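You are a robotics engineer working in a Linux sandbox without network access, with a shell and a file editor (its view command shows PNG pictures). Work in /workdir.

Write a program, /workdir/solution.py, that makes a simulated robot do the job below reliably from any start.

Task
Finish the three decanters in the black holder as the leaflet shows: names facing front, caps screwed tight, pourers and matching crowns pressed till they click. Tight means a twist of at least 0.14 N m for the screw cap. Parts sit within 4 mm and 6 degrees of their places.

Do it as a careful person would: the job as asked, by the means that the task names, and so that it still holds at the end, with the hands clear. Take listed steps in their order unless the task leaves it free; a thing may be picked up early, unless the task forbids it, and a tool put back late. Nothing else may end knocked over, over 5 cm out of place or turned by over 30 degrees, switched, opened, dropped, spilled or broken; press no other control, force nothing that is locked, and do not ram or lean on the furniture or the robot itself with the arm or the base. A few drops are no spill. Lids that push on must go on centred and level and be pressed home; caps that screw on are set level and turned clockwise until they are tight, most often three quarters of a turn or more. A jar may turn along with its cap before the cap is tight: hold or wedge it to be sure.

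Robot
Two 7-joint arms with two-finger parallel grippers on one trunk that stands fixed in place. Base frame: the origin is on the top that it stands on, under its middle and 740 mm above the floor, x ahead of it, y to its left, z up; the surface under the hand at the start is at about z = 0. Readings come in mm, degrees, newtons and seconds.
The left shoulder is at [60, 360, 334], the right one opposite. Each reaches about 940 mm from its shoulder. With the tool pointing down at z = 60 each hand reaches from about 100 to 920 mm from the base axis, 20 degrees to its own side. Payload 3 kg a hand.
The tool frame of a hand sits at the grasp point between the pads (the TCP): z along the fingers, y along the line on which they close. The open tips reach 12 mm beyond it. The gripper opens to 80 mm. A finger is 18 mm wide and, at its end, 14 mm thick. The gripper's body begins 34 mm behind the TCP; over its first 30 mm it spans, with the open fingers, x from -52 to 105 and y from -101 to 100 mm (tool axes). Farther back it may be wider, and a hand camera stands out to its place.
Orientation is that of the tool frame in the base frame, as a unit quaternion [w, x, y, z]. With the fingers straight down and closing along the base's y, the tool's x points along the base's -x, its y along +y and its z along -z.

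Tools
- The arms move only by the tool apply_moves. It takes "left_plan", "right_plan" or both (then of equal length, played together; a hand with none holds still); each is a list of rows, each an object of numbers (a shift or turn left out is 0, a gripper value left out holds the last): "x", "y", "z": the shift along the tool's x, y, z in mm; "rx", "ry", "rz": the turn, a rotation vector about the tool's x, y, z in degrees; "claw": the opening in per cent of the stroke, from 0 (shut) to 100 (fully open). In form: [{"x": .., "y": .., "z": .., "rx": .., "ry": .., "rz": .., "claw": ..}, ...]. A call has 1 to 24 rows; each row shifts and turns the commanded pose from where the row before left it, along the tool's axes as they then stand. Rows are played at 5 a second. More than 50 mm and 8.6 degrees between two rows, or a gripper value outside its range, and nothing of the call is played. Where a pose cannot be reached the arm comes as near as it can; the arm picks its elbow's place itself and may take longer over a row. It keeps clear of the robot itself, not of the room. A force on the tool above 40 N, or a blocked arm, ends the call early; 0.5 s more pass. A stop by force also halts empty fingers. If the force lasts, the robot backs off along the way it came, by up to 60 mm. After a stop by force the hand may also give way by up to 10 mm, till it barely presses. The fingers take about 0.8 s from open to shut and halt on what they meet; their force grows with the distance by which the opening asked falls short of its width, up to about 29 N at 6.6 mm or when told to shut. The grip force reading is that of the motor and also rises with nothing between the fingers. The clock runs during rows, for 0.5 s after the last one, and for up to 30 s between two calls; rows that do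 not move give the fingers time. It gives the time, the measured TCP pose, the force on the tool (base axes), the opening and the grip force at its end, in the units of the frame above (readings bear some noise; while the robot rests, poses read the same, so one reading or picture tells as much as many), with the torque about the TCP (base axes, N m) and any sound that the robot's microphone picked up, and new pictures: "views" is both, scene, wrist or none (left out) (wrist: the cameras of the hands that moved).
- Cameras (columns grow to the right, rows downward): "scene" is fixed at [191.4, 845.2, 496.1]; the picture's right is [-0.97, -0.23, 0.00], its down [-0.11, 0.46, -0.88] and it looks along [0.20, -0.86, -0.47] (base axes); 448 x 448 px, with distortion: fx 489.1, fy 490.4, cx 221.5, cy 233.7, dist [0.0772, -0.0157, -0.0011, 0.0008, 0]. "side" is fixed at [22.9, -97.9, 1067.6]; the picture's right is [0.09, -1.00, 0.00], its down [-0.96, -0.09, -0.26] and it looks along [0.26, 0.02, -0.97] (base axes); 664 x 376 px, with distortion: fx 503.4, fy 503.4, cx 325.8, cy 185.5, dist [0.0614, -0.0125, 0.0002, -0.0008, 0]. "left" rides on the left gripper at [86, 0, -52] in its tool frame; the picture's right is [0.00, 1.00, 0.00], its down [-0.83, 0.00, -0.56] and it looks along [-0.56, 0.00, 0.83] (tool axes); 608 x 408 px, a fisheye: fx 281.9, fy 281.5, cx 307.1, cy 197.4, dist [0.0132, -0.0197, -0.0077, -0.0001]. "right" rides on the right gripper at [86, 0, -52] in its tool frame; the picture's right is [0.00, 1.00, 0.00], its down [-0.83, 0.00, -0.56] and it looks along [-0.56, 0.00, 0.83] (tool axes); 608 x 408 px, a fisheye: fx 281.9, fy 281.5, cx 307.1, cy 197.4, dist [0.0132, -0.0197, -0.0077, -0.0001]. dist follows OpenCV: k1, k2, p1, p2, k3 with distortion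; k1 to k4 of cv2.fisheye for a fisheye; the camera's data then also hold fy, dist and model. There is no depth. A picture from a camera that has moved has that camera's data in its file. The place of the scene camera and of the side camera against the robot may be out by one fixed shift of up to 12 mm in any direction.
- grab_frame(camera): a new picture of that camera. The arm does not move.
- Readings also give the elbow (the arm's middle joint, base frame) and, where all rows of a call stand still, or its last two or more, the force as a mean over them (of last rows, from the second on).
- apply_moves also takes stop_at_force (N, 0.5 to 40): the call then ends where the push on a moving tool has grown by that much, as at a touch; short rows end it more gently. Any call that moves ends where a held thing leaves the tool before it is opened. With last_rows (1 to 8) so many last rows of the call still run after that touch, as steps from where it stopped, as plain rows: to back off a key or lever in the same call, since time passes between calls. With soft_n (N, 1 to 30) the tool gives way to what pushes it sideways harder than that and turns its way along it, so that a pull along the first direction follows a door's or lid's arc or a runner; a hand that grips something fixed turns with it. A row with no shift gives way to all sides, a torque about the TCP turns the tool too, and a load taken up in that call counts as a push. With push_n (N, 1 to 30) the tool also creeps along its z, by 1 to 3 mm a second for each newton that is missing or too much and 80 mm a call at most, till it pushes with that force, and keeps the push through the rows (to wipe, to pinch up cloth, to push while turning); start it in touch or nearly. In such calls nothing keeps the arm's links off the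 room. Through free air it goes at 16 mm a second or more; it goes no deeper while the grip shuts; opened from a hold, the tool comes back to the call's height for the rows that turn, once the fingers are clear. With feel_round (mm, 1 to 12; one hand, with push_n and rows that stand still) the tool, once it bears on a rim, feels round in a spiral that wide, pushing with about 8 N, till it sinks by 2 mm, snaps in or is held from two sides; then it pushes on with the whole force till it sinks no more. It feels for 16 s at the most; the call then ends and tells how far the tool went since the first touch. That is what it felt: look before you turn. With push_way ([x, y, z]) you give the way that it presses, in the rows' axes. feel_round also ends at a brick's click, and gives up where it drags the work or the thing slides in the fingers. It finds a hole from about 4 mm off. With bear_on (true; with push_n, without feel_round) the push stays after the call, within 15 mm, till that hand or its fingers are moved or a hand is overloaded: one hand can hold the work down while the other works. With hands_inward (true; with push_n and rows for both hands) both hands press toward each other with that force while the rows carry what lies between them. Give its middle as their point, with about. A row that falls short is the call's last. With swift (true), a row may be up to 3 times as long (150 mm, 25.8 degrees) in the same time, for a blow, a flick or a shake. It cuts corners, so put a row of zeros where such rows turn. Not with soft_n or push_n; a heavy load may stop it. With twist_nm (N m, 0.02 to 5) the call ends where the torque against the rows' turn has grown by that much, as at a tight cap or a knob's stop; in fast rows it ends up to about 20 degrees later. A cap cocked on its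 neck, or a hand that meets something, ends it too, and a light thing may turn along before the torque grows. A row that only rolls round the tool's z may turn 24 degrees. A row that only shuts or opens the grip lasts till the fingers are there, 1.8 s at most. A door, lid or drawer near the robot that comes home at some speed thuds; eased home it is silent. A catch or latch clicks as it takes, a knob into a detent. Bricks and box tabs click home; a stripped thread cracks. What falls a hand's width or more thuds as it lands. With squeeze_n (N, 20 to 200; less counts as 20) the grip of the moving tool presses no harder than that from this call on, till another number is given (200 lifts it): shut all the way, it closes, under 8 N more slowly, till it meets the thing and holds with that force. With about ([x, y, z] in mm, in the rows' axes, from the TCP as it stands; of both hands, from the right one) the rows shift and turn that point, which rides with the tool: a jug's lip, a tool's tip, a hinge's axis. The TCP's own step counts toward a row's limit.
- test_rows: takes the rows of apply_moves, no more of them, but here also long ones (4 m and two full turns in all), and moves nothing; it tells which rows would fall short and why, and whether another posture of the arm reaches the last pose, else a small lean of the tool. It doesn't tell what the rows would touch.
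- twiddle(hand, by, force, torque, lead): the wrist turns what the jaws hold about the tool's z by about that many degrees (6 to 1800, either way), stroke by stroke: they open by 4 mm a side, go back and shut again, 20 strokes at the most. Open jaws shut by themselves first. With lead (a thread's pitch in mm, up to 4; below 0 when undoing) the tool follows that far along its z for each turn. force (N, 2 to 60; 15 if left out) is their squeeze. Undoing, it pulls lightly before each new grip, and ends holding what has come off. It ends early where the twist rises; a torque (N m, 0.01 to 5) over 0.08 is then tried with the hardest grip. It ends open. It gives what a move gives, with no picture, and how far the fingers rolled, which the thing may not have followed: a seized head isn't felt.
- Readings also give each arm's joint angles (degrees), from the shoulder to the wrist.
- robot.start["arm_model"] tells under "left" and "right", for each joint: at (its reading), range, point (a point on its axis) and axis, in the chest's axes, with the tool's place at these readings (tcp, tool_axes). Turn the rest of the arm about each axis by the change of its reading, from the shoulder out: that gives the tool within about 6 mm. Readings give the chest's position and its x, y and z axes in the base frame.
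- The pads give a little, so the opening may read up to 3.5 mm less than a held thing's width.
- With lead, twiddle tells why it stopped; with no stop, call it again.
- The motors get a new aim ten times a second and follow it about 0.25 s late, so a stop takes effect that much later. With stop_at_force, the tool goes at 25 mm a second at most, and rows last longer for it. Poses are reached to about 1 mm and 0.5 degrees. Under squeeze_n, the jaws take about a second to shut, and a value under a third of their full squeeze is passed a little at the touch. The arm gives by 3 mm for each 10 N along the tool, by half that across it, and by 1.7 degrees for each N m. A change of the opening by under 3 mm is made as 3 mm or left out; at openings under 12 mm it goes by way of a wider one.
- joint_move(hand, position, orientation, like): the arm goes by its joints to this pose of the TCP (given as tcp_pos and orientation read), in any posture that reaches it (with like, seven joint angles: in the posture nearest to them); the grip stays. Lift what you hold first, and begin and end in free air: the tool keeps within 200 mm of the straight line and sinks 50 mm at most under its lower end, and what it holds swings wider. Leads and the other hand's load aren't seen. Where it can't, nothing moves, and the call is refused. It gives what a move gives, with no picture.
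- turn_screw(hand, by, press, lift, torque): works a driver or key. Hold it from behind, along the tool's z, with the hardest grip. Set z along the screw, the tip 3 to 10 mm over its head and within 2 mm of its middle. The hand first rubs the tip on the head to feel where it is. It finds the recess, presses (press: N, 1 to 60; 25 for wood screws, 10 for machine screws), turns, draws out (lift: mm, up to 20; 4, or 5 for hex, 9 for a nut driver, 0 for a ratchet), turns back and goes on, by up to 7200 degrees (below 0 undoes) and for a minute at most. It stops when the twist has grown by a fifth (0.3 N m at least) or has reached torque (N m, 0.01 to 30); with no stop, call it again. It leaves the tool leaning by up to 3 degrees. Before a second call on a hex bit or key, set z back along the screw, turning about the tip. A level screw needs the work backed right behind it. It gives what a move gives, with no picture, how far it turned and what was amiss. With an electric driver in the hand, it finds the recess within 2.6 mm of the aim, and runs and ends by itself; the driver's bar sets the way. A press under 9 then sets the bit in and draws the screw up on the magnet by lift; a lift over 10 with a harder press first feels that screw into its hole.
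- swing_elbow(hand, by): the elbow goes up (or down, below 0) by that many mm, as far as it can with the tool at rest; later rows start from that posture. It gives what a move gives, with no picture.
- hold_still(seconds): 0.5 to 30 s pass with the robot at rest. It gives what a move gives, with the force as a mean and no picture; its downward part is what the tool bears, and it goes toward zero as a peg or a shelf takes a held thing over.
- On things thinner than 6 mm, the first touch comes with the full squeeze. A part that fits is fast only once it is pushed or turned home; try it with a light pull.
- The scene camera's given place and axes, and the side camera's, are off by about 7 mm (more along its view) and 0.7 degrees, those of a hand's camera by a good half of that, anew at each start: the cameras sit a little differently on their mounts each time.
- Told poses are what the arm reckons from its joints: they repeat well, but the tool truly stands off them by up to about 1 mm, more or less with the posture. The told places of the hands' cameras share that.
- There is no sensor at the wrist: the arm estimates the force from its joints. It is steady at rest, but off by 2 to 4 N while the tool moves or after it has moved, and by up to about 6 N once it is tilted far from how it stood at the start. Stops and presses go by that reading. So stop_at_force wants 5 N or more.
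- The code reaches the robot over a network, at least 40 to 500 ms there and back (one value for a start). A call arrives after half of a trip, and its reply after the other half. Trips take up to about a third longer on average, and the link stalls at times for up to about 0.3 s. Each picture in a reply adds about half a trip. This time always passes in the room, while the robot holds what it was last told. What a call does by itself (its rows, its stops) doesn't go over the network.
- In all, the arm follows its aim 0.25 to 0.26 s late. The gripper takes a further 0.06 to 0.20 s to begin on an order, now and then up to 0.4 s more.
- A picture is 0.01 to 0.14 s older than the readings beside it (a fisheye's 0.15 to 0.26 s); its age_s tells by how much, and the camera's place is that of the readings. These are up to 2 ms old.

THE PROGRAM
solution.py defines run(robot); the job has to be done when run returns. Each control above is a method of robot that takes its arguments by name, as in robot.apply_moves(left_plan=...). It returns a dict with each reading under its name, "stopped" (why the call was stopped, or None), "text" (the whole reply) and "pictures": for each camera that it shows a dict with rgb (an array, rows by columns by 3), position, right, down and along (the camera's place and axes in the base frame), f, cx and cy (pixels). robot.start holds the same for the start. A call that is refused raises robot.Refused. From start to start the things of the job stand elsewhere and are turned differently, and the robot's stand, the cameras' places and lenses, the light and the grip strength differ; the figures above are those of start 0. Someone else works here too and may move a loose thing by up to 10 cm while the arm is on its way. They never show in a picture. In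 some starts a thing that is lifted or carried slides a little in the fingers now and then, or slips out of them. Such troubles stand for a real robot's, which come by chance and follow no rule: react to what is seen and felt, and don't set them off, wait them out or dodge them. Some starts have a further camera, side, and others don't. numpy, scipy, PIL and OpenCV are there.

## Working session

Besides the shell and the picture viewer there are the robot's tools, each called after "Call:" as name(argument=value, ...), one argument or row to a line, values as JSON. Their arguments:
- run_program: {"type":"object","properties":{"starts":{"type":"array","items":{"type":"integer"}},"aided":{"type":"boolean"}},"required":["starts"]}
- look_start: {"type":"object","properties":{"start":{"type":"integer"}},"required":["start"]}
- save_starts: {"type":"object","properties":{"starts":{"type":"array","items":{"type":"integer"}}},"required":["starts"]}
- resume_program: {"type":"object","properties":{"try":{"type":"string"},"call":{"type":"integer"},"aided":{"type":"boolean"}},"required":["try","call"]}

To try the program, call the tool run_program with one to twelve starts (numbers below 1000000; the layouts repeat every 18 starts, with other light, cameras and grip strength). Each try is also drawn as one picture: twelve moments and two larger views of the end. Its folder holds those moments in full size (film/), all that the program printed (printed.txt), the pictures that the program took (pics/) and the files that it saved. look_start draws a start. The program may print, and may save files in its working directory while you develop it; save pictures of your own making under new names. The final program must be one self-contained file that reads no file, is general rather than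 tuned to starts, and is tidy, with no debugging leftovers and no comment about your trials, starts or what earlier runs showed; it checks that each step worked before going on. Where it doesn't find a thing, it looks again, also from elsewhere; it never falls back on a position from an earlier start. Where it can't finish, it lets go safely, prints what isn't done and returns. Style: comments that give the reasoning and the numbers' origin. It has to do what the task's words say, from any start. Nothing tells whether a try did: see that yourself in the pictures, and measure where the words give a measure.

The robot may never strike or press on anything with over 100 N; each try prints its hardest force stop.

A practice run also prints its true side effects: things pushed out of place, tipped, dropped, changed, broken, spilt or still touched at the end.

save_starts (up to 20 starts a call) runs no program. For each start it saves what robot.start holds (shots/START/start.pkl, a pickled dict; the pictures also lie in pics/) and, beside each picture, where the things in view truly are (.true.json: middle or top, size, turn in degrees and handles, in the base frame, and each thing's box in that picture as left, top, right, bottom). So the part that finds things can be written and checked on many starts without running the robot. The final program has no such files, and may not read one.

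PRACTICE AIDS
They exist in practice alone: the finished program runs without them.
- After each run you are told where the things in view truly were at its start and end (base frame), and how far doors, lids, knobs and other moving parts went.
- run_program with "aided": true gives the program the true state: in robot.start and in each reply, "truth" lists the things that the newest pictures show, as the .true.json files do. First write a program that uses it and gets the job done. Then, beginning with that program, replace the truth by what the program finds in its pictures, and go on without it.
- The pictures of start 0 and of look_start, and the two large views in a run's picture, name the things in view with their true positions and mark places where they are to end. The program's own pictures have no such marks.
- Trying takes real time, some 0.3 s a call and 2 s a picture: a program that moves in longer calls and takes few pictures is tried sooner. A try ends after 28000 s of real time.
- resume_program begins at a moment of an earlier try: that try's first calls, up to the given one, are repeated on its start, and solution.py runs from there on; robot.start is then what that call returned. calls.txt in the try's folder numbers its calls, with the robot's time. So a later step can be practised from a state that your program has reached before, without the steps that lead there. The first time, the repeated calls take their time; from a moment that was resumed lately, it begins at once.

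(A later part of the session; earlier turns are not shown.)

```bash
cd /workdir; ls; wc -l src/*; cat src/a_things.py
```

```text
build.py
dev
pics
runs
shots
solution.py
src
src_017
src_019
start0
tmp
  224 src/a_things.py
  243 src/b_arm.py
  384 src/c_vision.py
  305 src/d_room.py
  479 src/e_job.py
   41 src/z_debug.py
   24 src/zz_test.py
 1700 total
"""Finish three decanters in their holder, as the leaflet shows.

The leaflet's order is kept: decanters, collars, pourers, screw caps, crowns.
Everything is found with the two hand cameras, which are first calibrated on the
holder. Each part is measured again just before it is gripped, and once more in
the fingers, together with its seat, just before it goes on. Heights, clicks, the
twist and a last look tell whether a step has worked.

Lengths are in mm, angles in degrees, forces in N. A pose is a 4 x 4 matrix in the
base frame; a thing's pose sits in the middle of its foot, with z along its axis.
"""
import heapq
import itertools
from collections import Counter, namedtuple
from contextlib import suppress
from functools import lru_cache

import cv2
import numpy as np
from scipy import ndimage, optimize
from scipy.sparse.csgraph import dijkstra
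from scipy.spatial.transform import Rotation

X, Y, Z = np.eye(3)
CROSS = np.cross(np.eye(3), np.eye(3)[:, None])   # CROSS @ a @ b is the cross product of a and b


class Setback(Exception):
    """A step has not worked; the text says why."""


class Refusal(Setback):
    """The robot has refused a call, and nothing has moved."""


class Slipped(Setback):
    def __init__(self, part):
        super().__init__(f'the {part} has slipped out of the fingers')
        self.part = part


# ------------------------------------------------------------------ geometry

def spin(axis, degrees):
    """Rotation matrix about a unit axis, or a stack of them for an array of angles."""
    k = CROSS @ axis
    t = np.radians(degrees)[..., None, None]
    return np.eye(3) + np.sin(t) * k + (1 - np.cos(t)) * (k @ k)


def frame(at=(0, 0, 0), turn=np.eye(3)):
    pose = np.eye(4)
    pose[:3, :3], pose[:3, 3] = turn, at
    return pose


def nudge(six):
    """The pose for a shift and a rotation vector."""
    return frame(six[:3], Rotation.from_rotvec(six[3:], degrees=True).as_matrix())


def turn_vector(turn):
    return Rotation.from_matrix(turn).as_rotvec(degrees=True)


def inverse(pose):
    return frame(-pose[:3, 3] @ pose[:3, :3], pose[:3, :3].T)


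def carried(pose, points):
    return points @ pose[:3, :3].T + pose[:3, 3]


def raised(pose, by):
    return frame(by * Z) @ pose


def apart(a, b):
    """Distance between two poses, seen from above."""
    return float(np.linalg.norm(a[:2, 3] - b[:2, 3]))


def tilt(pose):
    return float(np.degrees(np.arccos(np.clip(pose[2, 2], -1, 1))))


def heading(direction):
    return float(np.degrees(np.arctan2(direction[1], direction[0])))


def unit(v):
    return v / (np.linalg.norm(v, axis=-1, keepdims=True) + 1e-12)


def tool_turn(yaw, lean=0):
    """Fingers down, the camera looking towards yaw; a lean swings the fingers that way too."""
    return spin(Z, yaw) @ spin(Y, -lean) @ np.diag([-1.0, 1.0, -1.0])


def lathe(*profile, sides=40):
    """Corner points of a round solid from (radius, height) pairs."""
    a = np.arange(sides) * 2 * np.pi / sides
    return np.vstack([np.c_[r * np.cos(a), r * np.sin(a), np.full(sides, z)] for r, z in profile])


def block(corner, *profile):
    """Corner points of a solid with rounded uprights from (half x, half y, height) triples."""
    a = np.radians([0, 22.5, 45, 67.5, 90])
    layers = [np.c_[hx + corner * (np.cos(a) - 1), hy + corner * (np.sin(a) - 1), np.full(5, z)]
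              for hx, hy, z in profile]
    return np.vstack([layer * [sx, sy, 1] for layer in layers for sx in (1, -1) for sy in (1, -1)])


def box(xs, ys, zs):
    return np.array(list(itertools.product(xs, ys, zs)), float)


def skin(xs, ys, zs, step):
    """Points all over the faces of a box."""
    spans = np.array([xs, ys, zs], float)
    grid = box(*(np.linspace(a, b, int(np.ceil(abs(b - a) / step)) + 1) for a, b in spans))
    return grid[(grid[:, :, None] == spans).any((1, 2))]


# -------------------------------------------------------------------- things

# For clearances and lines of sight a convex piece is wrapped in planes with these normals.
FACETS = unit(np.vstack([lathe((1, 0), sides=16), lathe((1, 1), (1, -1), sides=8), Z, -Z]))

POCKET_PITCH = 110   # between the holder's three pockets
RACK_PITCH = 55      # between the pourers in their rack

# Each thing as convex pieces, measured from its outline in pictures taken all round it.
SHAPES = {
    'decanter': [np.vstack([block(6.5, (24.3, 24.3, 0), (25.8, 25.8, 2), (25.8, 25.8, 101), (25.3, 25.3, 103.5),
                                  (24.4, 24.4, 105)), lathe((13, 110))]),
                 lathe((12.5, 106), (12.5, 136))],
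    'collar': [lathe((20.5, 0), (20.9, 0.4), (20.9, 11.6), (20.5, 12))],
    'pourer': [lathe((12, 11), (12, 20.9)), lathe((7.6, 20.9), (6.2, 26.2)), lathe((7.7, 0), (9, 11))],
    'cap': [lathe((16.1, 0), (16.6, 0.5), (16.6, 33), (16, 34.5), (14.8, 35.2))],
    'crown': [lathe((20.4, 0), (20.8, 0.4), (20.8, 42), (19.6, 44.1), (17.5, 45), (10, 46.5), (1, 47))],
    'holder': [box((-41.9, 41.9), (-185.2, 185.2), (0, 5.7))]
              + [box((-38.4, 38.4), (y - 40.5, y + 40.5), (5.7, 28.1)) for y in (-POCKET_PITCH, 0, POCKET_PITCH)],
    'rack': [block(1, (22, 85.5, 0), (22, 85.5, 14))],
    'leaflet': [box((0, 4), (-210, 210), (0, 327)) @ spin(Y, 36).T],
}
# The rims of the openings, and the pourer's shoulder.
MOUTHS = {'decanter': [], 'collar': [lathe((13, 0)), lathe((13, 12))], 'pourer': [lathe((4.5, 26.2))],
          'cap': [lathe((12.5, 0))], 'crown': [lathe((16.5, 0))]}
POURER_RINGS = MOUTHS['pourer'] + [lathe((12, 20.9))]

# For each kind of part, in the leaflet's order: the TCP's height over its foot, the width read
# when it is gripped there, and the opening that passes it; the height of its waist, by which it
# is taken when it has fallen. Then the height of its foot where it would meet the rim of its
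# seat, where it comes to rest inside, and where it is home. These were felt with the hand.
Step = namedtuple('Step', 'grip width opening waist rim rest home')
STEPS = {
    'decanter': Step(124, 23.4, 56, 122, 31, 8, 8),
    'collar': Step(14, 40.2, 62, 6, 144, 114, 114),
    'pourer': Step(27, 22.4, 42, 16, 144, 133.5, 132),
    'cap': Step(28, 32.2, 52, 20, 159, 134.5, 128),
    'crown': Step(34, 40.6, 60, 26, 163, 127, 126),
}


class Thing:
    """Something in the room: its kind, colour and shape, and where it is believed to be."""

    def __init__(self, kind, colour=None, pose=np.eye(4), pieces=None):
        self.kind, self.colour, self.pose = kind, colour, pose
        self.named = 0.0   # for a decanter: how sure it is that the name is on its x faces
        self.tried = 0     # how often a hand has gone for it
        self.pieces = SHAPES[kind] if pieces is None else pieces
        self.planes = np.array([(piece @ FACETS.T).max(0) for piece in self.pieces])
        self.corners = np.vstack(self.pieces)
        self.heart = (self.corners.min(0) + self.corners.max(0)) / 2
        self.size = np.linalg.norm(self.corners - self.heart, axis=1).max()

    def __str__(self):
        return f'{self.colour} {self.kind}' if self.kind in ('decanter', 'crown') else self.kind

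    @property
    def middle(self):
        return carried(self.pose, self.heart)

    @property
    def fallen(self):
        return tilt(self.pose) > 10

    def resting(self, spot, turn, height=0):
        """Its pose in some turn, with its middle over a spot and its lowest point at a height."""
        return frame([*(spot - turn[:2] @ self.heart), height - (self.corners @ turn[2]).min()], turn)

    def distance(self, point):
        """How far a point is from each piece, at the least."""
        return (FACETS @ ((point - self.pose[:3, 3]) @ self.pose[:3, :3]) - self.planes).max(1)

    def crossed(self, eye, points, margin):
        """Where the lines from the eye (0) to the points (1) enter each piece; inf if they don't."""
        back = inverse(self.pose)
        eye = carried(back, eye)
        slope = (carried(back, points) - eye) @ FACETS.T + 1e-9
        hits = (self.planes + margin - eye @ FACETS.T)[:, None] / slope
        enter = np.where(slope < 0, hits, 0).max(2)
        leave = np.where(slope > 0, hits, np.inf).min(2)
        return np.where(enter < leave, enter, np.inf)


def fixture(xs, ys, zs, pose=np.eye(4)):
    return Thing('fixture', 'pale', pose, [box(xs, ys, zs)])


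def clearance(points, radii, things, enough=40.0):
    """The smallest gap between some balls and some things, counted up to `enough`."""
    centre = points.mean(0)
    span = (np.linalg.norm(points - centre, axis=1) + radii).max()
    for thing in things:
        near = thing.planes[thing.distance(centre) < span + enough]
        if len(near):
            heights = FACETS @ thing.pose[:3, :3].T @ (points - thing.pose[:3, 3]).T
            enough = min(enough, *(((heights - planes[:, None]).max(0) - radii).min() for planes in near))
    return enough
```

```bash
cd /workdir; cat src/b_arm.py
```

```text
# ---------------------------------------------------------------------- arms

# The hand in tool axes. The outer sizes are the data sheet's; pictures of the hand show that
# only a narrow spine (camera in front, a small block behind) stands out from the flat body.
HAND_BOXES = [((-27, 27), (-103, 103), (-112, -34)),
              ((-53, 108), (-18, 18), (-95, -42)),
              ((-55, 55), (-90, 90), (-148, -108))]
HAND_SKIN = np.vstack([skin(*b, step=16) for b in HAND_BOXES])
TIP = 12   # the finger tips reach this far beyond the TCP


def finger_boxes(opening):
    """Slim tips and thicker roots."""
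    return [((-half, half), (side * opening / 2, side * (opening / 2 + thick)), zs)
            for side in (1, -1) for half, thick, zs in ((9.5, 15, (-8, TIP)), (11, 27, (-34, -8)))]


def finger_skin(opening):
    return np.vstack([skin(*b, step=7) for b in finger_boxes(opening)])


def angle_about(axis, u, v):
    """The turn about the axis that takes u towards v."""
    return np.degrees(np.arctan2((v @ (CROSS @ axis) * u).sum(-1), (u * v).sum(-1) - (u @ axis) * (v @ axis)))


def two_turns(a, b, u, v, sign):
    """The angles about the square axes b, then a, that take u to v; sign picks one of two."""
    along_a, along_b = v @ a, u @ b
    across = sign * np.sqrt((v * v).sum(-1) - along_a ** 2 - along_b ** 2)
    between = along_a[..., None] * a + along_b[..., None] * b + across[..., None] * (CROSS @ a @ b)
    return angle_about(a, between, v), angle_about(b, u, between)


class Chain:
    """One arm's kinematics, from the model that the robot gives."""

    def __init__(self, start, side):
        model = start['arm_model'][side]
        chest = frame(start['chest position'], np.array(start['chest axes']).T)
        self.zero, self.range = np.array(model['at']), np.array(model['range'])
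        self.points = carried(chest, np.array(model['point']))
        self.axes = unit(np.array(model['axis']) @ chest[:3, :3].T)
        self.tool = chest @ frame(model['tcp'], np.array(model['tool_axes']).T)

    def forward(self, joints):
        """The tool's pose, and a point and the direction of each joint's axis."""
        moved, points, axes = np.eye(4), [], []
        for point, axis, angle in zip(self.points, self.axes, joints - self.zero):
            points.append(carried(moved, point))
            axes.append(moved[:3, :3] @ axis)
            turn = spin(axis, angle)
            moved = moved @ frame(point - turn @ point, turn)
        return moved @ self.tool, points, axes

    def links(self, joints):
        """Balls (middles, radii) that cover the arm from the shoulder to the wrist."""
        tool, p, a = self.forward(joints)
        forearm = a[4] * ((p[3] - p[4]) @ a[4])
        balls = [(p[0] + (p[2] - p[0]) * s, 68) for s in (0.35, 0.65, 0.95)]
        balls += [(p[4] + forearm * s, 60) for s in (0.85, 0.65)]
        balls += [(carried(tool, -back * Z), 52) for back in (165, 210, 250)]
        for side in (1, -1):
            balls += [(p[0] + side * 55 * a[1], 72), (p[3] + side * 50 * a[3], 65), (p[4] + side * 62 * a[5], 60),
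                      (p[4] + forearm * 0.2 + side * 55 * a[5], 55),
                      (p[4] + forearm * 0.45 + side * 30 * a[5], 55)]
        return np.array([b[0] for b in balls]), np.array([b[1] for b in balls], float)

    def postures(self, pose, last):
        """All joint settings that reach a pose, for some settings of the last joint.

        With the last joint given, the wrist's place fixes the elbow's bend; the two wrist
        joints and the three shoulder joints then follow, each group in two ways.
        """
        axes, (shoulder, elbow, wrist) = self.axes, self.points[[0, 3, 4]]
        last = last - self.zero[6]
        moved = pose @ inverse(self.tool)
        turn = moved[:3, :3] @ spin(axes[6], -last)
        reach = carried(moved, self.points[6]) + turn @ (wrist - self.points[6]) - shoulder
        upper, lower = shoulder - elbow, wrist - elbow
        found = []
        with np.errstate(invalid='ignore'):
            bend = np.arccos((upper @ upper + lower @ lower - (reach ** 2).sum(1))
                             / (2 * np.linalg.norm(upper) * np.linalg.norm(lower)))
            d4 = angle_about(axes[3], lower, upper) % 360 - np.degrees(bend)
            unbend = spin(axes[3], -d4)
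            for wrist_way in (1, -1):
                d5, d6 = two_turns(axes[4], axes[5], -np.einsum('nij,ni->nj', turn, reach),
                                   unbend @ upper - lower, wrist_way)
                rest = turn @ spin(axes[5], -d6) @ spin(axes[4], -d5) @ unbend
                for shoulder_way in (1, -1):
                    d1, d2 = two_turns(axes[0], axes[1], np.broadcast_to(axes[2], reach.shape),
                                       rest @ axes[2], shoulder_way)
                    d3 = angle_about(axes[2], axes[3],
                                     spin(axes[1], -d2) @ spin(axes[0], -d1) @ rest @ axes[3])
                    found.append(np.c_[d1, d2, d3, d4, d5, d6, last])
        centre = self.range.mean(1)
        found = (np.vstack(found) + self.zero - centre + 180) % 360 - 180 + centre
        return found[self.play(found).min(1) > 3]

    def play(self, joints):
        """How far each joint is from the nearer end of its range."""
        return np.minimum(joints - self.range[:, 0], self.range[:, 1] - joints)

    def strain(self, joints):
        """Low for an upright elbow, an untwisted wrist and joints well inside their ranges.

        From such a posture straight moves leave the elbow where it is; near a joint's end, or
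        at full stretch, the robot swings the elbow sideways to get on.
        """
        joints = np.atleast_2d(joints)
        cramped = (np.clip(1 - self.play(joints) / 22, 0, 1) ** 2).sum(1)
        stretched = np.clip(1 - joints[:, 3] / 70, 0, 1) ** 2
        return 6 * cramped + 20 * stretched + (joints[:, 2] / 70) ** 2 + (joints[:, 4] / 50) ** 2

    def easiest(self, pose, near=None):
        """The least strained posture for a pose, close to another if one is given; or None."""
        last = np.arange(*self.range[6], 3.0)
        for _ in range(2):   # coarse, then fine: with the upper arm upright, a little changes much
            found = self.postures(pose, last)
            if not len(found):
                return None
            cost = self.strain(found) + (0 if near is None else (((found - near) / 40) ** 2).sum(1))
            best = found[np.argmin(cost)]
            last = best[6] + np.linspace(-3, 3, 41)
        return best


class Arm:
    """One arm: its latest readings and the ways it moves."""

    def __init__(self, robot, side):
        self.robot, self.side = robot, side
        self.chain = Chain(robot.start, side)
        self.outward = np.sign(self.chain.points[0, 1])
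        self.heard = ''
        self.opening = 80        # what the fingers were last opened to
        self.held = None         # the part in the fingers
        self.hold = None         # and its pose in tool axes
        self.barred = []         # postures that it failed to get to
        self.note(robot.start)
        self.aim = self.pose     # the commanded pose, on which rows build

        # The camera's pose in tool axes. Pictures are placed by the tool's pose, like the moves.
        picture = robot.start['pictures'][side]
        self.mount = inverse(self.pose) @ frame(picture['position'],
                                                np.c_[picture['right'], picture['down'], picture['along']])

        # The arm's foot and column stay where they are.
        shoulder = self.chain.points[0]
        self.base = Thing('base', 'pale', frame(shoulder * [1, 1, 0]), [
            box((-150, 22), (-96, 96), (0, 22)), box((-155, 0), (-80, 80), (0, 110)),
            lathe((75, 0), (68, 150), (66, 380), sides=16)])
        # While the other arm works, this one rests high up.
        tool = frame(shoulder + [380, 0, 450], tool_turn(0, 40))
        self.rest = self.chain.easiest(tool)
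        balls = [middle + 1.02 * radius * FACETS for middle, radius in zip(*self.chain.links(self.rest))]
        self.resting = Thing('arm', pieces=balls + [carried(tool, box(*b)) for b in HAND_BOXES + finger_boxes(80)])

    @property
    def at_rest(self):
        return np.abs(self.joints - self.rest).max() < 2

    def note(self, reply):
        w, x, y, z = reply[f'{self.side}_orientation']
        self.pose = frame(reply[f'{self.side}_tcp_pos'], Rotation.from_quat([x, y, z, w]).as_matrix())
        self.joints = np.array(reply[f'{self.side}_joint angles'], float)
        self.force = np.array(reply[f'{self.side}_contact_force'], float)  #DBG
        self.width = reply[f'{self.side}_gripper_width']
        self.stopped = reply.get('stopped')
        self.heard += f' {reply.get("heard") or ""}'
        if self.held:
            self.held.pose = self.pose @ self.hold

    def call(self, control, **arguments):
        try:
            reply = getattr(self.robot, control)(**arguments)
        except self.robot.Refused as refusal:
            raise Refusal(f'{control} was refused: {refusal}') from None
        self.note(reply)
        trace_call(self, control, arguments, reply)  #DBG
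        if self.held and (self.width < 6 or 'left the tool' in (self.stopped or '')):
            lost, self.held, self.aim = self.held, None, self.pose
            raise Slipped(lost)
        return reply

    def play(self, rows, **options):
        return self.call('apply_moves', **{f'{self.side}_plan': rows}, **options)

    def rows_to(self, goal, step):
        """Equal rows along the straight line from the commanded pose (8.6 degrees is the limit)."""
        shift = goal[:3, 3] - self.aim[:3, 3]
        turn = turn_vector(self.aim[:3, :3].T @ goal[:3, :3])
        count = int(np.ceil(max(np.linalg.norm(shift) / step, np.linalg.norm(turn) / 8, 1)))
        axes, rows = self.aim[:3, :3], []
        for _ in range(count):
            row = np.r_[shift @ axes, turn] / count
            rows.append(dict(zip(('x', 'y', 'z', 'rx', 'ry', 'rz'), row.tolist())))
            axes = axes @ Rotation.from_rotvec(row[3:], degrees=True).as_matrix()
        return rows

    def glide(self, goal, step=40, **options):
        """Move straight to a pose. False if a touch or anything else ended the move early."""
        rows = self.rows_to(goal, step)
        for first in range(0, len(rows), 24):
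            reply = self.play(rows[first:first + 24], **options)
            if self.stopped or any('out of reach' in key for key in reply):
                self.aim = self.pose
                return False
        self.aim = goal
        return True

    def swing(self, joints):
        """Go by the joints to a posture. If the robot refuses or meets something, that is not tried again."""
        goal = self.chain.forward(joints)[0]
        x, y, z, w = Rotation.from_matrix(goal[:3, :3]).as_quat().tolist()
        try:
            self.call('joint_move', hand=self.side, position=goal[:3, 3].tolist(),
                      orientation=[w, x, y, z], like=joints.tolist())
        except Refusal:
            self.barred.append(joints)
            raise
        self.aim = self.pose if self.stopped else goal
        if self.stopped:
            self.barred.append(joints)
            raise Setback(f'the {self.side} arm met something on its way')

    def shuns(self, joints):
        """Whether a posture is close to a barred one; the way to rest is always worth another try."""
        return any(np.abs(joints - barred).max() < 8 < np.abs(joints - self.rest).max() for barred in self.barred)

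    def jaws(self, opening):
        self.opening = opening or self.opening
        self.play([{'claw': opening / 0.8}])   # the stroke is 80 mm

    def look(self):
        """A picture from the hand's camera, after a rest longer than the picture's age."""
        self.call('hold_still', seconds=0.5)
        reply = self.robot.grab_frame(camera=self.side)
        trace_view(self, reply)  #DBG
        return View(reply['pictures'][self.side], self)
```

```bash
cd /workdir; cat src/c_vision.py
```

```text
# -------------------------------------------------------------------- vision

# How strongly a pixel has each colour. The channels are scaled so that the table is (1, 1, 1).
TONES = {
    'red': lambda r, g, b: np.minimum(r - g, r + b - 2 * g) / 2,
    'green': lambda r, g, b: g - np.maximum(r, b),
    'blue': lambda r, g, b: (b - np.maximum(r, g)) / 2,
    'gold': lambda r, g, b: np.minimum(r, g) - b + np.clip(g - 1.3, 0, 0.4),   # it may glare
    'wood': lambda r, g, b: np.minimum(r - b, 2 * b - 0.8 * r),                # far less vivid than gold
    'pale': lambda r, g, b: np.min([2 * b - r - g, 3 * np.minimum(r, g) - 2.1 * b, g - 0.42], 0),
    'black': lambda r, g, b: 1 - (r + g + b) / 3,
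}
# A pixel counts as having a colour if its tone passes this share of its brightness.
SHARES = {'red': 0.15, 'green': 0.2, 'blue': 0.15, 'gold': 0.3, 'wood': 0.28, 'pale': 0.1, 'black': 1.0}


class View:
    """One picture from a hand's fisheye camera."""

    def __init__(self, picture, arm):
        self.arm, self.tool, self.raw = arm, arm.pose, picture['rgb']
        self.focal = np.array([picture['f'], picture['fy']])
        self.centre = np.array([picture['cx'], picture['cy']])
        self.angles = np.linspace(0, 1.25, 500)
        self.radii = self.angles * np.polyval([*picture['dist'][3::-1], 1], self.angles ** 2)
        self.tones = {}

        # The picture ends at a circle, and the hand's fingers and body hide a part of it.
        rows, columns = self.raw.shape[:2]
        pixels = np.mgrid[1:columns:3, 1:rows:3].T
        rays = self.rays(pixels.reshape(-1, 2))
        hand = Thing('hand', pose=arm.pose, pieces=[box(*b) for b in HAND_BOXES[:1] + finger_boxes(arm.width)])
        free = np.isinf(hand.crossed(self.eye, self.eye + rays, 1.5)).all(0) & (rays @ self.camera[:3, 2] > 0.53)
        self.free = cv2.resize(free.reshape(pixels.shape[:2]).astype(np.uint8), (columns, rows),
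                               interpolation=cv2.INTER_NEAREST) > 0
        self.free[:3] = self.free[-3:] = self.free[:, :3] = self.free[:, -3:] = False

        # Exposure and colour cast vary: most of what lies below the hand is table.
        below = self.raw[1::3, 1::3].reshape(-1, 3)[free & (rays[:, 2] < -0.6)].astype(np.float32) + 1
        light = below.mean(1)
        table = below[(light > 0.6 * np.percentile(light, 75)) & (below.min(1) > 0.5 * below.max(1))]
        self.white = np.median(table / table.mean(1, keepdims=True), axis=0) * np.median(table.mean(1))

    @property
    def camera(self):
        return self.tool @ self.arm.mount

    @property
    def eye(self):
        return self.camera[:3, 3]

    def project(self, points, camera=None):
        local = carried(inverse(self.camera if camera is None else camera), points)
        across = np.hypot(local[..., 0], local[..., 1]) + 1e-9
        radius = np.interp(np.arctan2(across, local[..., 2]), self.angles, self.radii)
        return self.centre + self.focal * local[..., :2] * (radius / across)[..., None]

    def rays(self, pixels):
        flat = (pixels - self.centre) / self.focal
        angle = np.interp(np.linalg.norm(flat, axis=-1), self.radii, self.angles)[..., None]
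        return np.concatenate([unit(flat) * np.sin(angle), np.cos(angle)], -1) @ self.camera[:3, :3].T

    def tone(self, colour):
        """The colour's strength in each pixel, and whether it is enough to count."""
        if colour not in self.tones:
            rgb = cv2.GaussianBlur(self.raw / self.white.astype(np.float32), (0, 0), 0.6)
            tone = TONES[colour](*np.moveaxis(rgb, 2, 0))
            self.tones[colour] = tone, tone > SHARES[colour] * np.clip(rgb.mean(2), 0.3, 1.0)
        return self.tones[colour]

    @staticmethod
    def sample(image, pixels, smooth=0):
        return ndimage.map_coordinates(image, [pixels[..., 1], pixels[..., 0]], order=smooth, mode='nearest')

    def first_hit(self, points, things):
        """Where the lines from the eye (0) through the points (1) first meet a thing; inf if never."""
        first = np.full(len(points), np.inf)
        for thing in things:
            towards = thing.middle - self.eye
            if (np.linalg.norm(np.cross(unit(points - self.eye), towards), axis=1) < thing.size + 3).any():
                first = np.minimum(first, thing.crossed(self.eye, points, 1.5).min(0))
        return first

    def shows(self, points, others=()):
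        """Which points are in the picture and hidden neither by the hand nor by other things."""
        return self.sample(self.free, self.project(points)) & (self.first_hit(points, others) > 1)

    def outline(self, thing, others=(), rings=()):
        """Visible points on a thing's outline, their pixels, and the outward normals there.

        If `rings` on its surface are given, they count too, and so do all its inner outlines.
        """
        ahead = unit(thing.middle - self.eye)
        right = unit(np.cross(ahead, [0.31, 0.57, 0.76]))   # any direction off the line of sight
        axes = np.array([right, np.cross(ahead, right), ahead])
        points, tangents = [], []
        for index, piece in enumerate([*thing.pieces[:TRACED.get(thing.kind)], *rings]):
            corners = carried(thing.pose, piece)
            local = (corners - self.eye) @ axes.T
            flat = (local[:, :2] / np.maximum(local[:, 2:], 1) * self.focal).astype(np.float32)
            loop = cv2.convexHull(flat, returnPoints=False)[:, 0]
            loop = np.r_[loop, loop[0]]
            run = np.r_[0, np.cumsum(np.linalg.norm(np.diff(flat[loop], axis=0), axis=1))]
            marks = np.linspace(0, run[-1], int(np.clip(run[-1] / 3, 24, 200)), endpoint=False)
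            on = np.stack([np.interp(marks, run, corners[loop, k]) for k in range(3)], 1)
            along = np.diff(corners[loop], axis=0)[np.searchsorted(run, marks, 'right') - 1]
            if rings:
                clear = (thing.crossed(self.eye, on, -0.7) > 1).all(0)
            else:
                clear = np.isinf(np.delete(thing.crossed(self.eye, on, 0.7), index, axis=0)).all(0)
            points.append(on[clear])
            tangents.append(unit(along[clear]))
        points, tangents = np.vstack(points), np.vstack(tangents)
        seen = self.shows(points, others)
        pixels = self.project(points[seen])
        along = unit(self.project(points[seen] + 0.1 * tangents[seen]) - pixels)
        return points[seen], pixels, np.c_[along[:, 1], -along[:, 0]]

    def edges(self, thing, others, reach):
        """Where the thing really ends, within `reach` pixels of its expected outline.

        The cameras smear colour over a few pixels but keep brightness sharp. So the colour has
        to fade across an edge, and the step in brightness then places it. A pourer takes on
        the colour of what is near it, so it goes by brightness alone, its inner edges too.
        Returns outline points, edge pixels, normals and weights.
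        """
        grey = thing.kind == 'pourer'
        points, pixels, normals = self.outline(thing, others, POURER_RINGS if grey else ())
        steps = np.arange(-reach - 3, reach + 3.1, 0.5)
        line = pixels[:, None] + steps[:, None] * normals[:, None]
        sideways = np.c_[-normals[:, 1], normals[:, 0]][:, None]
        tone, dark = (np.mean([self.sample(self.tone(colour)[0], line + k * sideways, 1) for k in (-1, 0, 1)], 0)
                      for colour in (thing.colour, 'black'))
        fall, contrast = (ndimage.gaussian_filter1d(profile, 1.0, axis=1, order=1)[:, 5:-5]
                          for profile in (-tone, dark))
        fades = 2 if grey else np.clip(np.minimum(tone[:, :-10], tone[:, :-10] - tone[:, 10:]) / 0.1, 0, 1)
        strength = np.abs(contrast) + (0 if grey else np.maximum(fall, 0))
        trust = strength * fades * self.sample(self.free, line[:, 10:]) * np.exp(-0.3 * (steps[5:-5] / reach) ** 2)
        peaks = (strength[:, 1:-1] >= strength[:, :-2]) & (strength[:, 1:-1] > strength[:, 2:])
        best = np.argmax(trust[:, 1:-1] * peaks, axis=1) + 1
        each = np.arange(len(best))
        before, peak, after = (strength[each, best + k] for k in (-1, 0, 1))
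        offset = steps[best + 5] + 0.25 * (before - after) / np.minimum(before - 2 * peak + after, -1e-6)
        weight = np.clip(trust[each, best] / 0.06, 0, 1) * peaks[each, best - 1]
        good = weight > 0.15
        return points[good], (pixels + offset[:, None] * normals)[good], normals[good], weight[good]


# Only a decanter's body is coloured; its neck is clear glass.
TRACED = {'decanter': 1}


def fit(thing, views, sway, others=(), reaches=(6, 3, 2), pivot=None, mounts=()):
    """Move a thing until its outline lies on the edges in the views.

    `sway` says how far it may plausibly be off, along and about the axes of the pivot, or
    its own (0: not at all). The camera mounts of the arms in `mounts` are adjusted along with
    it. The last unknown is a swelling of the whole outline, as blur and glare cause it.
    Returns the number of edge points that agree with the result to within a pixel.
    """
    pivot = thing.pose if pivot is None else pivot
    within, mounted = inverse(pivot) @ thing.pose, [arm.mount for arm in mounts]
    scale = np.r_[sway, [6, 6, 6, 1, 1, 1] * len(mounts), 0.4].astype(float)
    state, loose = np.zeros(len(scale)), np.flatnonzero(scale)

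    def apply(values):
        thing.pose = pivot @ nudge(values[:6]) @ within
        for k, arm in enumerate(mounts):
            arm.mount = mounted[k] @ nudge(values[6 * k + 6:6 * k + 12])

    def misses(values):
        apply(values)
        return np.concatenate([((view.project(carried(thing.pose, points)) - pixels) * normals).sum(1)
                               for view, points, pixels, normals in found]) - values[-1]

    for reach in reaches:
        found, trust = [], []
        for view in views:
            points, pixels, normals, weight = view.edges(thing, others, reach)
            found.append((view, carried(inverse(thing.pose), points), pixels, normals))
            trust.append(weight)
        miss = misses(state)
        slopes = np.stack([(misses(state + 0.02 * np.eye(len(state))[k]) - miss) / 0.02 for k in loose], 1)
        step = np.zeros(len(loose))
        for spread in np.geomspace(reach, max(0.4, reach / 6), 6):   # ever less heed for stray edges
            weight = np.concatenate(trust) / (1 + ((miss + slopes @ step) / spread) ** 2)
            step = -np.linalg.solve(slopes.T * weight @ slopes + np.diag(scale[loose] ** -2),
                                    slopes.T @ (weight * miss) + state[loose] / scale[loose] ** 2)
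        state[loose] += step
        miss = misses(state)
    thing.miss = miss; thing.bias = state[-1]  #DBG
    thing.found = found  #DBG
    return int((np.abs(miss) < 1).sum())


# The table as a map with 4 mm cells, over all that the arms reach.
MAP = np.stack(np.meshgrid(np.arange(-40, 700, 4.0), np.arange(-640, 660, 4.0), indexing='ij'), -1)


def find_slab(views, colour, height, inner, outer, yaws):
    """The best pose for a coloured rectangle on the table, and how well it matches (up to 1).

    `inner` and `outer` are (x from, x to, half width): the colour is in the first and
    not in the rest of the second.
    """
    points = np.dstack([MAP, np.full(MAP.shape[:2], height)])
    votes, counts = np.zeros(MAP.shape[:2]), 1e-3
    for view in views:
        pixels = view.project(points)
        seen = view.sample(view.free, pixels)
        votes, counts = votes + (view.sample(view.tone(colour)[1], pixels) & seen), counts + seen
    share = (votes / counts).astype(np.float32)
    cells = np.stack(np.meshgrid(*[np.arange(-260, 261, 4.0)] * 2, indexing='ij'), -1)
    best = (-1, None)
    for yaw in yaws:
        x, y = np.moveaxis(cells @ spin(Z, yaw)[:2, :2], 2, 0)
        within, around = ((x > a) & (x < b) & (np.abs(y) < half) for a, b, half in (inner, outer))
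        around &= ~within
        match = cv2.filter2D(share, -1, within / within.sum() - around / around.sum(),
                             borderType=cv2.BORDER_REPLICATE)
        if match.max() > best[0]:
            best = (match.max(), frame([*MAP.reshape(-1, 2)[match.argmax()], 0], spin(Z, yaw)))
    return best[1], float(best[0])


def likeness(thing, views, others=()):
    """How well the thing's colour fills its outline and stops there: 1 at best, None if unseen."""
    scores, weights = [], []
    for view in views:
        points, pixels, normals = view.outline(thing, others)
        middle, range_ = view.project(thing.middle), np.linalg.norm(thing.middle - view.eye)
        if len(points) < 10 or np.linalg.norm(normals.mean(0)) > 0.7:   # only one side shows
            continue
        has = view.tone(thing.colour)[1]
        inward = (0.17,) if thing.kind == 'collar' else (0.17, 0.4)     # a collar is a ring
        inside = np.mean([view.sample(has, pixels + (middle - pixels) * f) for f in inward])
        beside = pixels + normals * (2 + 3 * view.focal[0] / range_)
        alike = [other for other in others if other.colour == thing.colour]
        bare = np.isinf(view.first_hit(view.eye + view.rays(beside), alike))
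        scores.append(inside - (view.sample(has, beside) & bare).sum() / max(bare.sum(), 1))
        weights.append(len(points) / range_)
    return float(np.average(scores, weights=weights)) if scores else None


def blob_spots(thing, views, others):
    """Places on the table where a patch of the thing's colour and about its size was seen."""
    spots = []
    height = thing.middle[2]
    alike = [other for other in others if other.colour == thing.colour]
    for view in views:
        mask = (view.tone(thing.colour)[1] & view.free).astype(np.uint8)
        mask[rows, columns] = np.isinf(view.first_hit(view.eye + view.rays(np.c_[columns, rows]), alike))
        _, _, stats, centres = cv2.connectedComponentsWithStats(mask)
        for area, ray in zip(stats[1:, cv2.CC_STAT_AREA], view.rays(centres[1:])):
            range_ = (height - view.eye[2]) / min(ray[2], -1e-3)
            spot = (view.eye + range_ * ray)[:2]
            share = area / (np.pi * (thing.size * view.focal[0] / range_) ** 2)
            if 0.12 < share < 1.5 and (spot > MAP[0, 0]).all() and (spot < MAP[-1, -1]).all():
                spots.append(spot)
    groups = []
    for spot in spots:
        group = next((g for g in groups if np.linalg.norm(g[0] - spot) < 0.4 * thing.size), None)
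        if group is None:
            groups.append([spot])
        else:
            group.append(spot)
    return [np.median(group, axis=0) for group in groups]


def settle(thing, views, others, yaws=(0, 30, 60)):
    """Fit a standing thing from afar; a square one from several turns, of which the best is kept."""
    square, start, tries = thing.kind == 'decanter', thing.pose, []
    for yaw in yaws if square else (0,):
        thing.pose = start @ frame(turn=spin(Z, yaw))
        tries.append((fit(thing, views, (15, 15, 0, 0, 0, 20 * square), others, (14, 8, 4, 2)), thing.pose))
    thing.pose = max(tries, key=lambda pair: pair[0])[1]


def silhouette_test(part, view, others):
    """A function that counts the pixels of a part's colour in its silhouette, less those without.

    Openings are dark and so left out: they tell the ends apart. A decanter's neck is pale.
    The count is given as a share of the area of a ball round the part.
    """
    radius = part.size * view.focal[0] / np.linalg.norm(part.middle - view.eye)
    step = min(radius / 25, 2)
    ticks = np.arange(-2.2 * radius, 2.2 * radius, step)
    pixels = view.project(part.middle) + np.stack(np.meshgrid(ticks, ticks), -1).reshape(-1, 2)
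    ahead = view.eye + view.rays(pixels) * (np.linalg.norm(part.middle - view.eye) - part.size / 2)
    colours = [part.colour if index < TRACED.get(part.kind, 9) else 'pale' for index in range(len(part.pieces))]
    light = view.sample(np.median(view.raw, axis=2), pixels, 1)   # the middle channel fades most in a hollow
    gains = {}
    for colour in set(colours):
        alike = [other for other in others if other.colour == colour]
        counts = view.shows(ahead, others) & np.isinf(view.first_hit(ahead, alike))
        has = view.sample(view.tone(colour)[1], pixels) & counts
        if part.kind == 'decanter':   # its labels break up the colour
            has = ndimage.binary_closing(has.reshape(len(ticks), -1), iterations=4).ravel()
        elif has.any():
            has &= light > 0.55 * np.percentile(light[has], 70)
        gains[colour] = (counts * (2.0 * has - 1)).reshape(len(ticks), -1) * step ** 2 / (np.pi * radius ** 2)

    def count(pose):
        canvas = np.zeros((len(ticks), len(ticks)), np.uint8)
        eye = carried(inverse(pose), view.eye)
        facing = [rim for rim in MOUTHS[part.kind] if (eye[2] - rim[0, 2]) * (rim[0, 2] - part.heart[2]) > 0]
        layers = [(piece, list(gains).index(colour) + 1) for piece, colour in zip(part.pieces, colours)]
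        for points, label in layers[::-1] + [(rim, 0) for rim in facing]:
            cells = (view.project(carried(pose, points)) - pixels[0]) / step
            cv2.fillConvexPoly(canvas, cv2.convexHull((16 * cells).astype(np.int32)), label, shift=4)
        return sum(gain[canvas == label].sum() for label, gain in enumerate(gains.values(), 1))
    return count


def locate(part, views, others):
    """Find the pose of a part near its present place, whichever way it has fallen."""
    tests = [silhouette_test(part, view, others) for view in views if view.shows(part.middle[None])[0]]

    def pose(values):
        x, y, height, slant, yaw = values   # nothing that it could lie on is higher than the holder
        return part.resting((x, y), spin(Z, yaw) @ spin(Y, slant), min(abs(height), 30))

    def misfit(values):   # of two like poses, the one that rests on the table is the likelier
        return 0.002 * min(abs(values[2]), 10) - sum(test(pose(values)) for test in tests) / max(len(tests), 1)

    def improved(values, steps, rounds):
        simplex = values + np.vstack([np.zeros(5), np.diag(steps)])
        return optimize.minimize(misfit, values, method='Nelder-Mead', options={
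            'initial_simplex': simplex, 'maxfev': rounds, 'xatol': 0.3, 'fatol': 0.001}).x

    rough = improved(np.r_[part.middle[:2], 0, 45, 0], [0.4 * part.size] * 3 + [45, 60], 100)
    turns = [(slant, yaw) for slant in range(0, 181, 90 if part.kind == 'decanter' else 30)
             for yaw in range(0, 360, 30) if slant % 180 or yaw < 90]
    starts = sorted((np.r_[rough[:3], turn] for turn in turns), key=misfit)[:10]
    best = min((improved(start, [0.15 * part.size] * 3 + [15, 15], 100) for start in starts), key=misfit)
    best = improved(best, [1.5, 1.5, 1.5, 6, 6], 150)
    part.pose = pose(best)
    part.misfit = misfit(best); part.vals = best  #DBG
    if part.kind == 'pourer':
        # When it stands, its shaded foot has the table's colour and is missing from the silhouette.
        # Its edges tell: an upright pose then has twice as many of them, and otherwise fewer.
        upright = Thing(part.kind, part.colour, part.resting(best[:2], np.eye(3)))
        fallen = fit(part, views, (0.5, 0.5, 0.3, 2, 2, 2), others, (4, 3, 2), frame(part.middle))
        if fit(upright, views, (3, 3, 0, 0, 0, 0), others, (8, 4, 2)) > 1.3 * fallen:
            part.pose = upright.pose


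def search(kind, colour, views, others, place):
    """Things of a kind on the table, as (likeness, thing); `place` is settle or locate."""
    found = []
    for spot in blob_spots(Thing(kind, colour), views, others):
        thing = Thing(kind, colour, frame([*spot, 0]))
        if clearance(thing.middle[None], 0, others) > 0 and (likeness(thing, views, others) or 0) > 0.05:
            place(thing, views, others)
            found.append((likeness(thing, views, others) or 0, thing))
    return found


def name_evidence(decanter, views, others):
    """Above 0 if the name is on the decanter's x faces, below 0 if on its y faces; 1 is ample.

    The name runs in gold down the middle of two opposite faces. From 39 to 55 mm above the
    foot the other two are plain. The strips beside the name show the bare glass for comparison.
    """
    evidence = 0.0
    for view, quarter in itertools.product(views, range(4)):
        face = decanter.pose @ frame(turn=spin(Z, 90 * quarter))
        strips = [carried(face, box([26], across, np.arange(39, 56, 2)))
                  for across in (np.arange(-7, 8, 2), (-18, -16, 16, 18))]
        sight = view.eye - strips[0].mean(0)
        facing = unit(sight) @ face[:3, 0]
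        if facing < 0.25 or not view.shows(np.vstack(strips), others).all():
            continue
        tone, has = view.tone(decanter.colour)
        middle, bare = (view.project(strip) for strip in strips)
        if view.sample(has, bare).mean() > 0.8:
            kept = view.sample(tone, middle, 1).mean() / view.sample(tone, bare, 1).mean()
            named = np.clip((0.77 - kept) / 0.2, -1, 1)
            decanter.log = getattr(decanter, 'log', []) + [(quarter, round(float(kept), 2), round(float(facing), 2))]  #DBG
            evidence += named * (-1) ** quarter * facing * 400 / max(np.linalg.norm(sight), 250)
    return evidence
```

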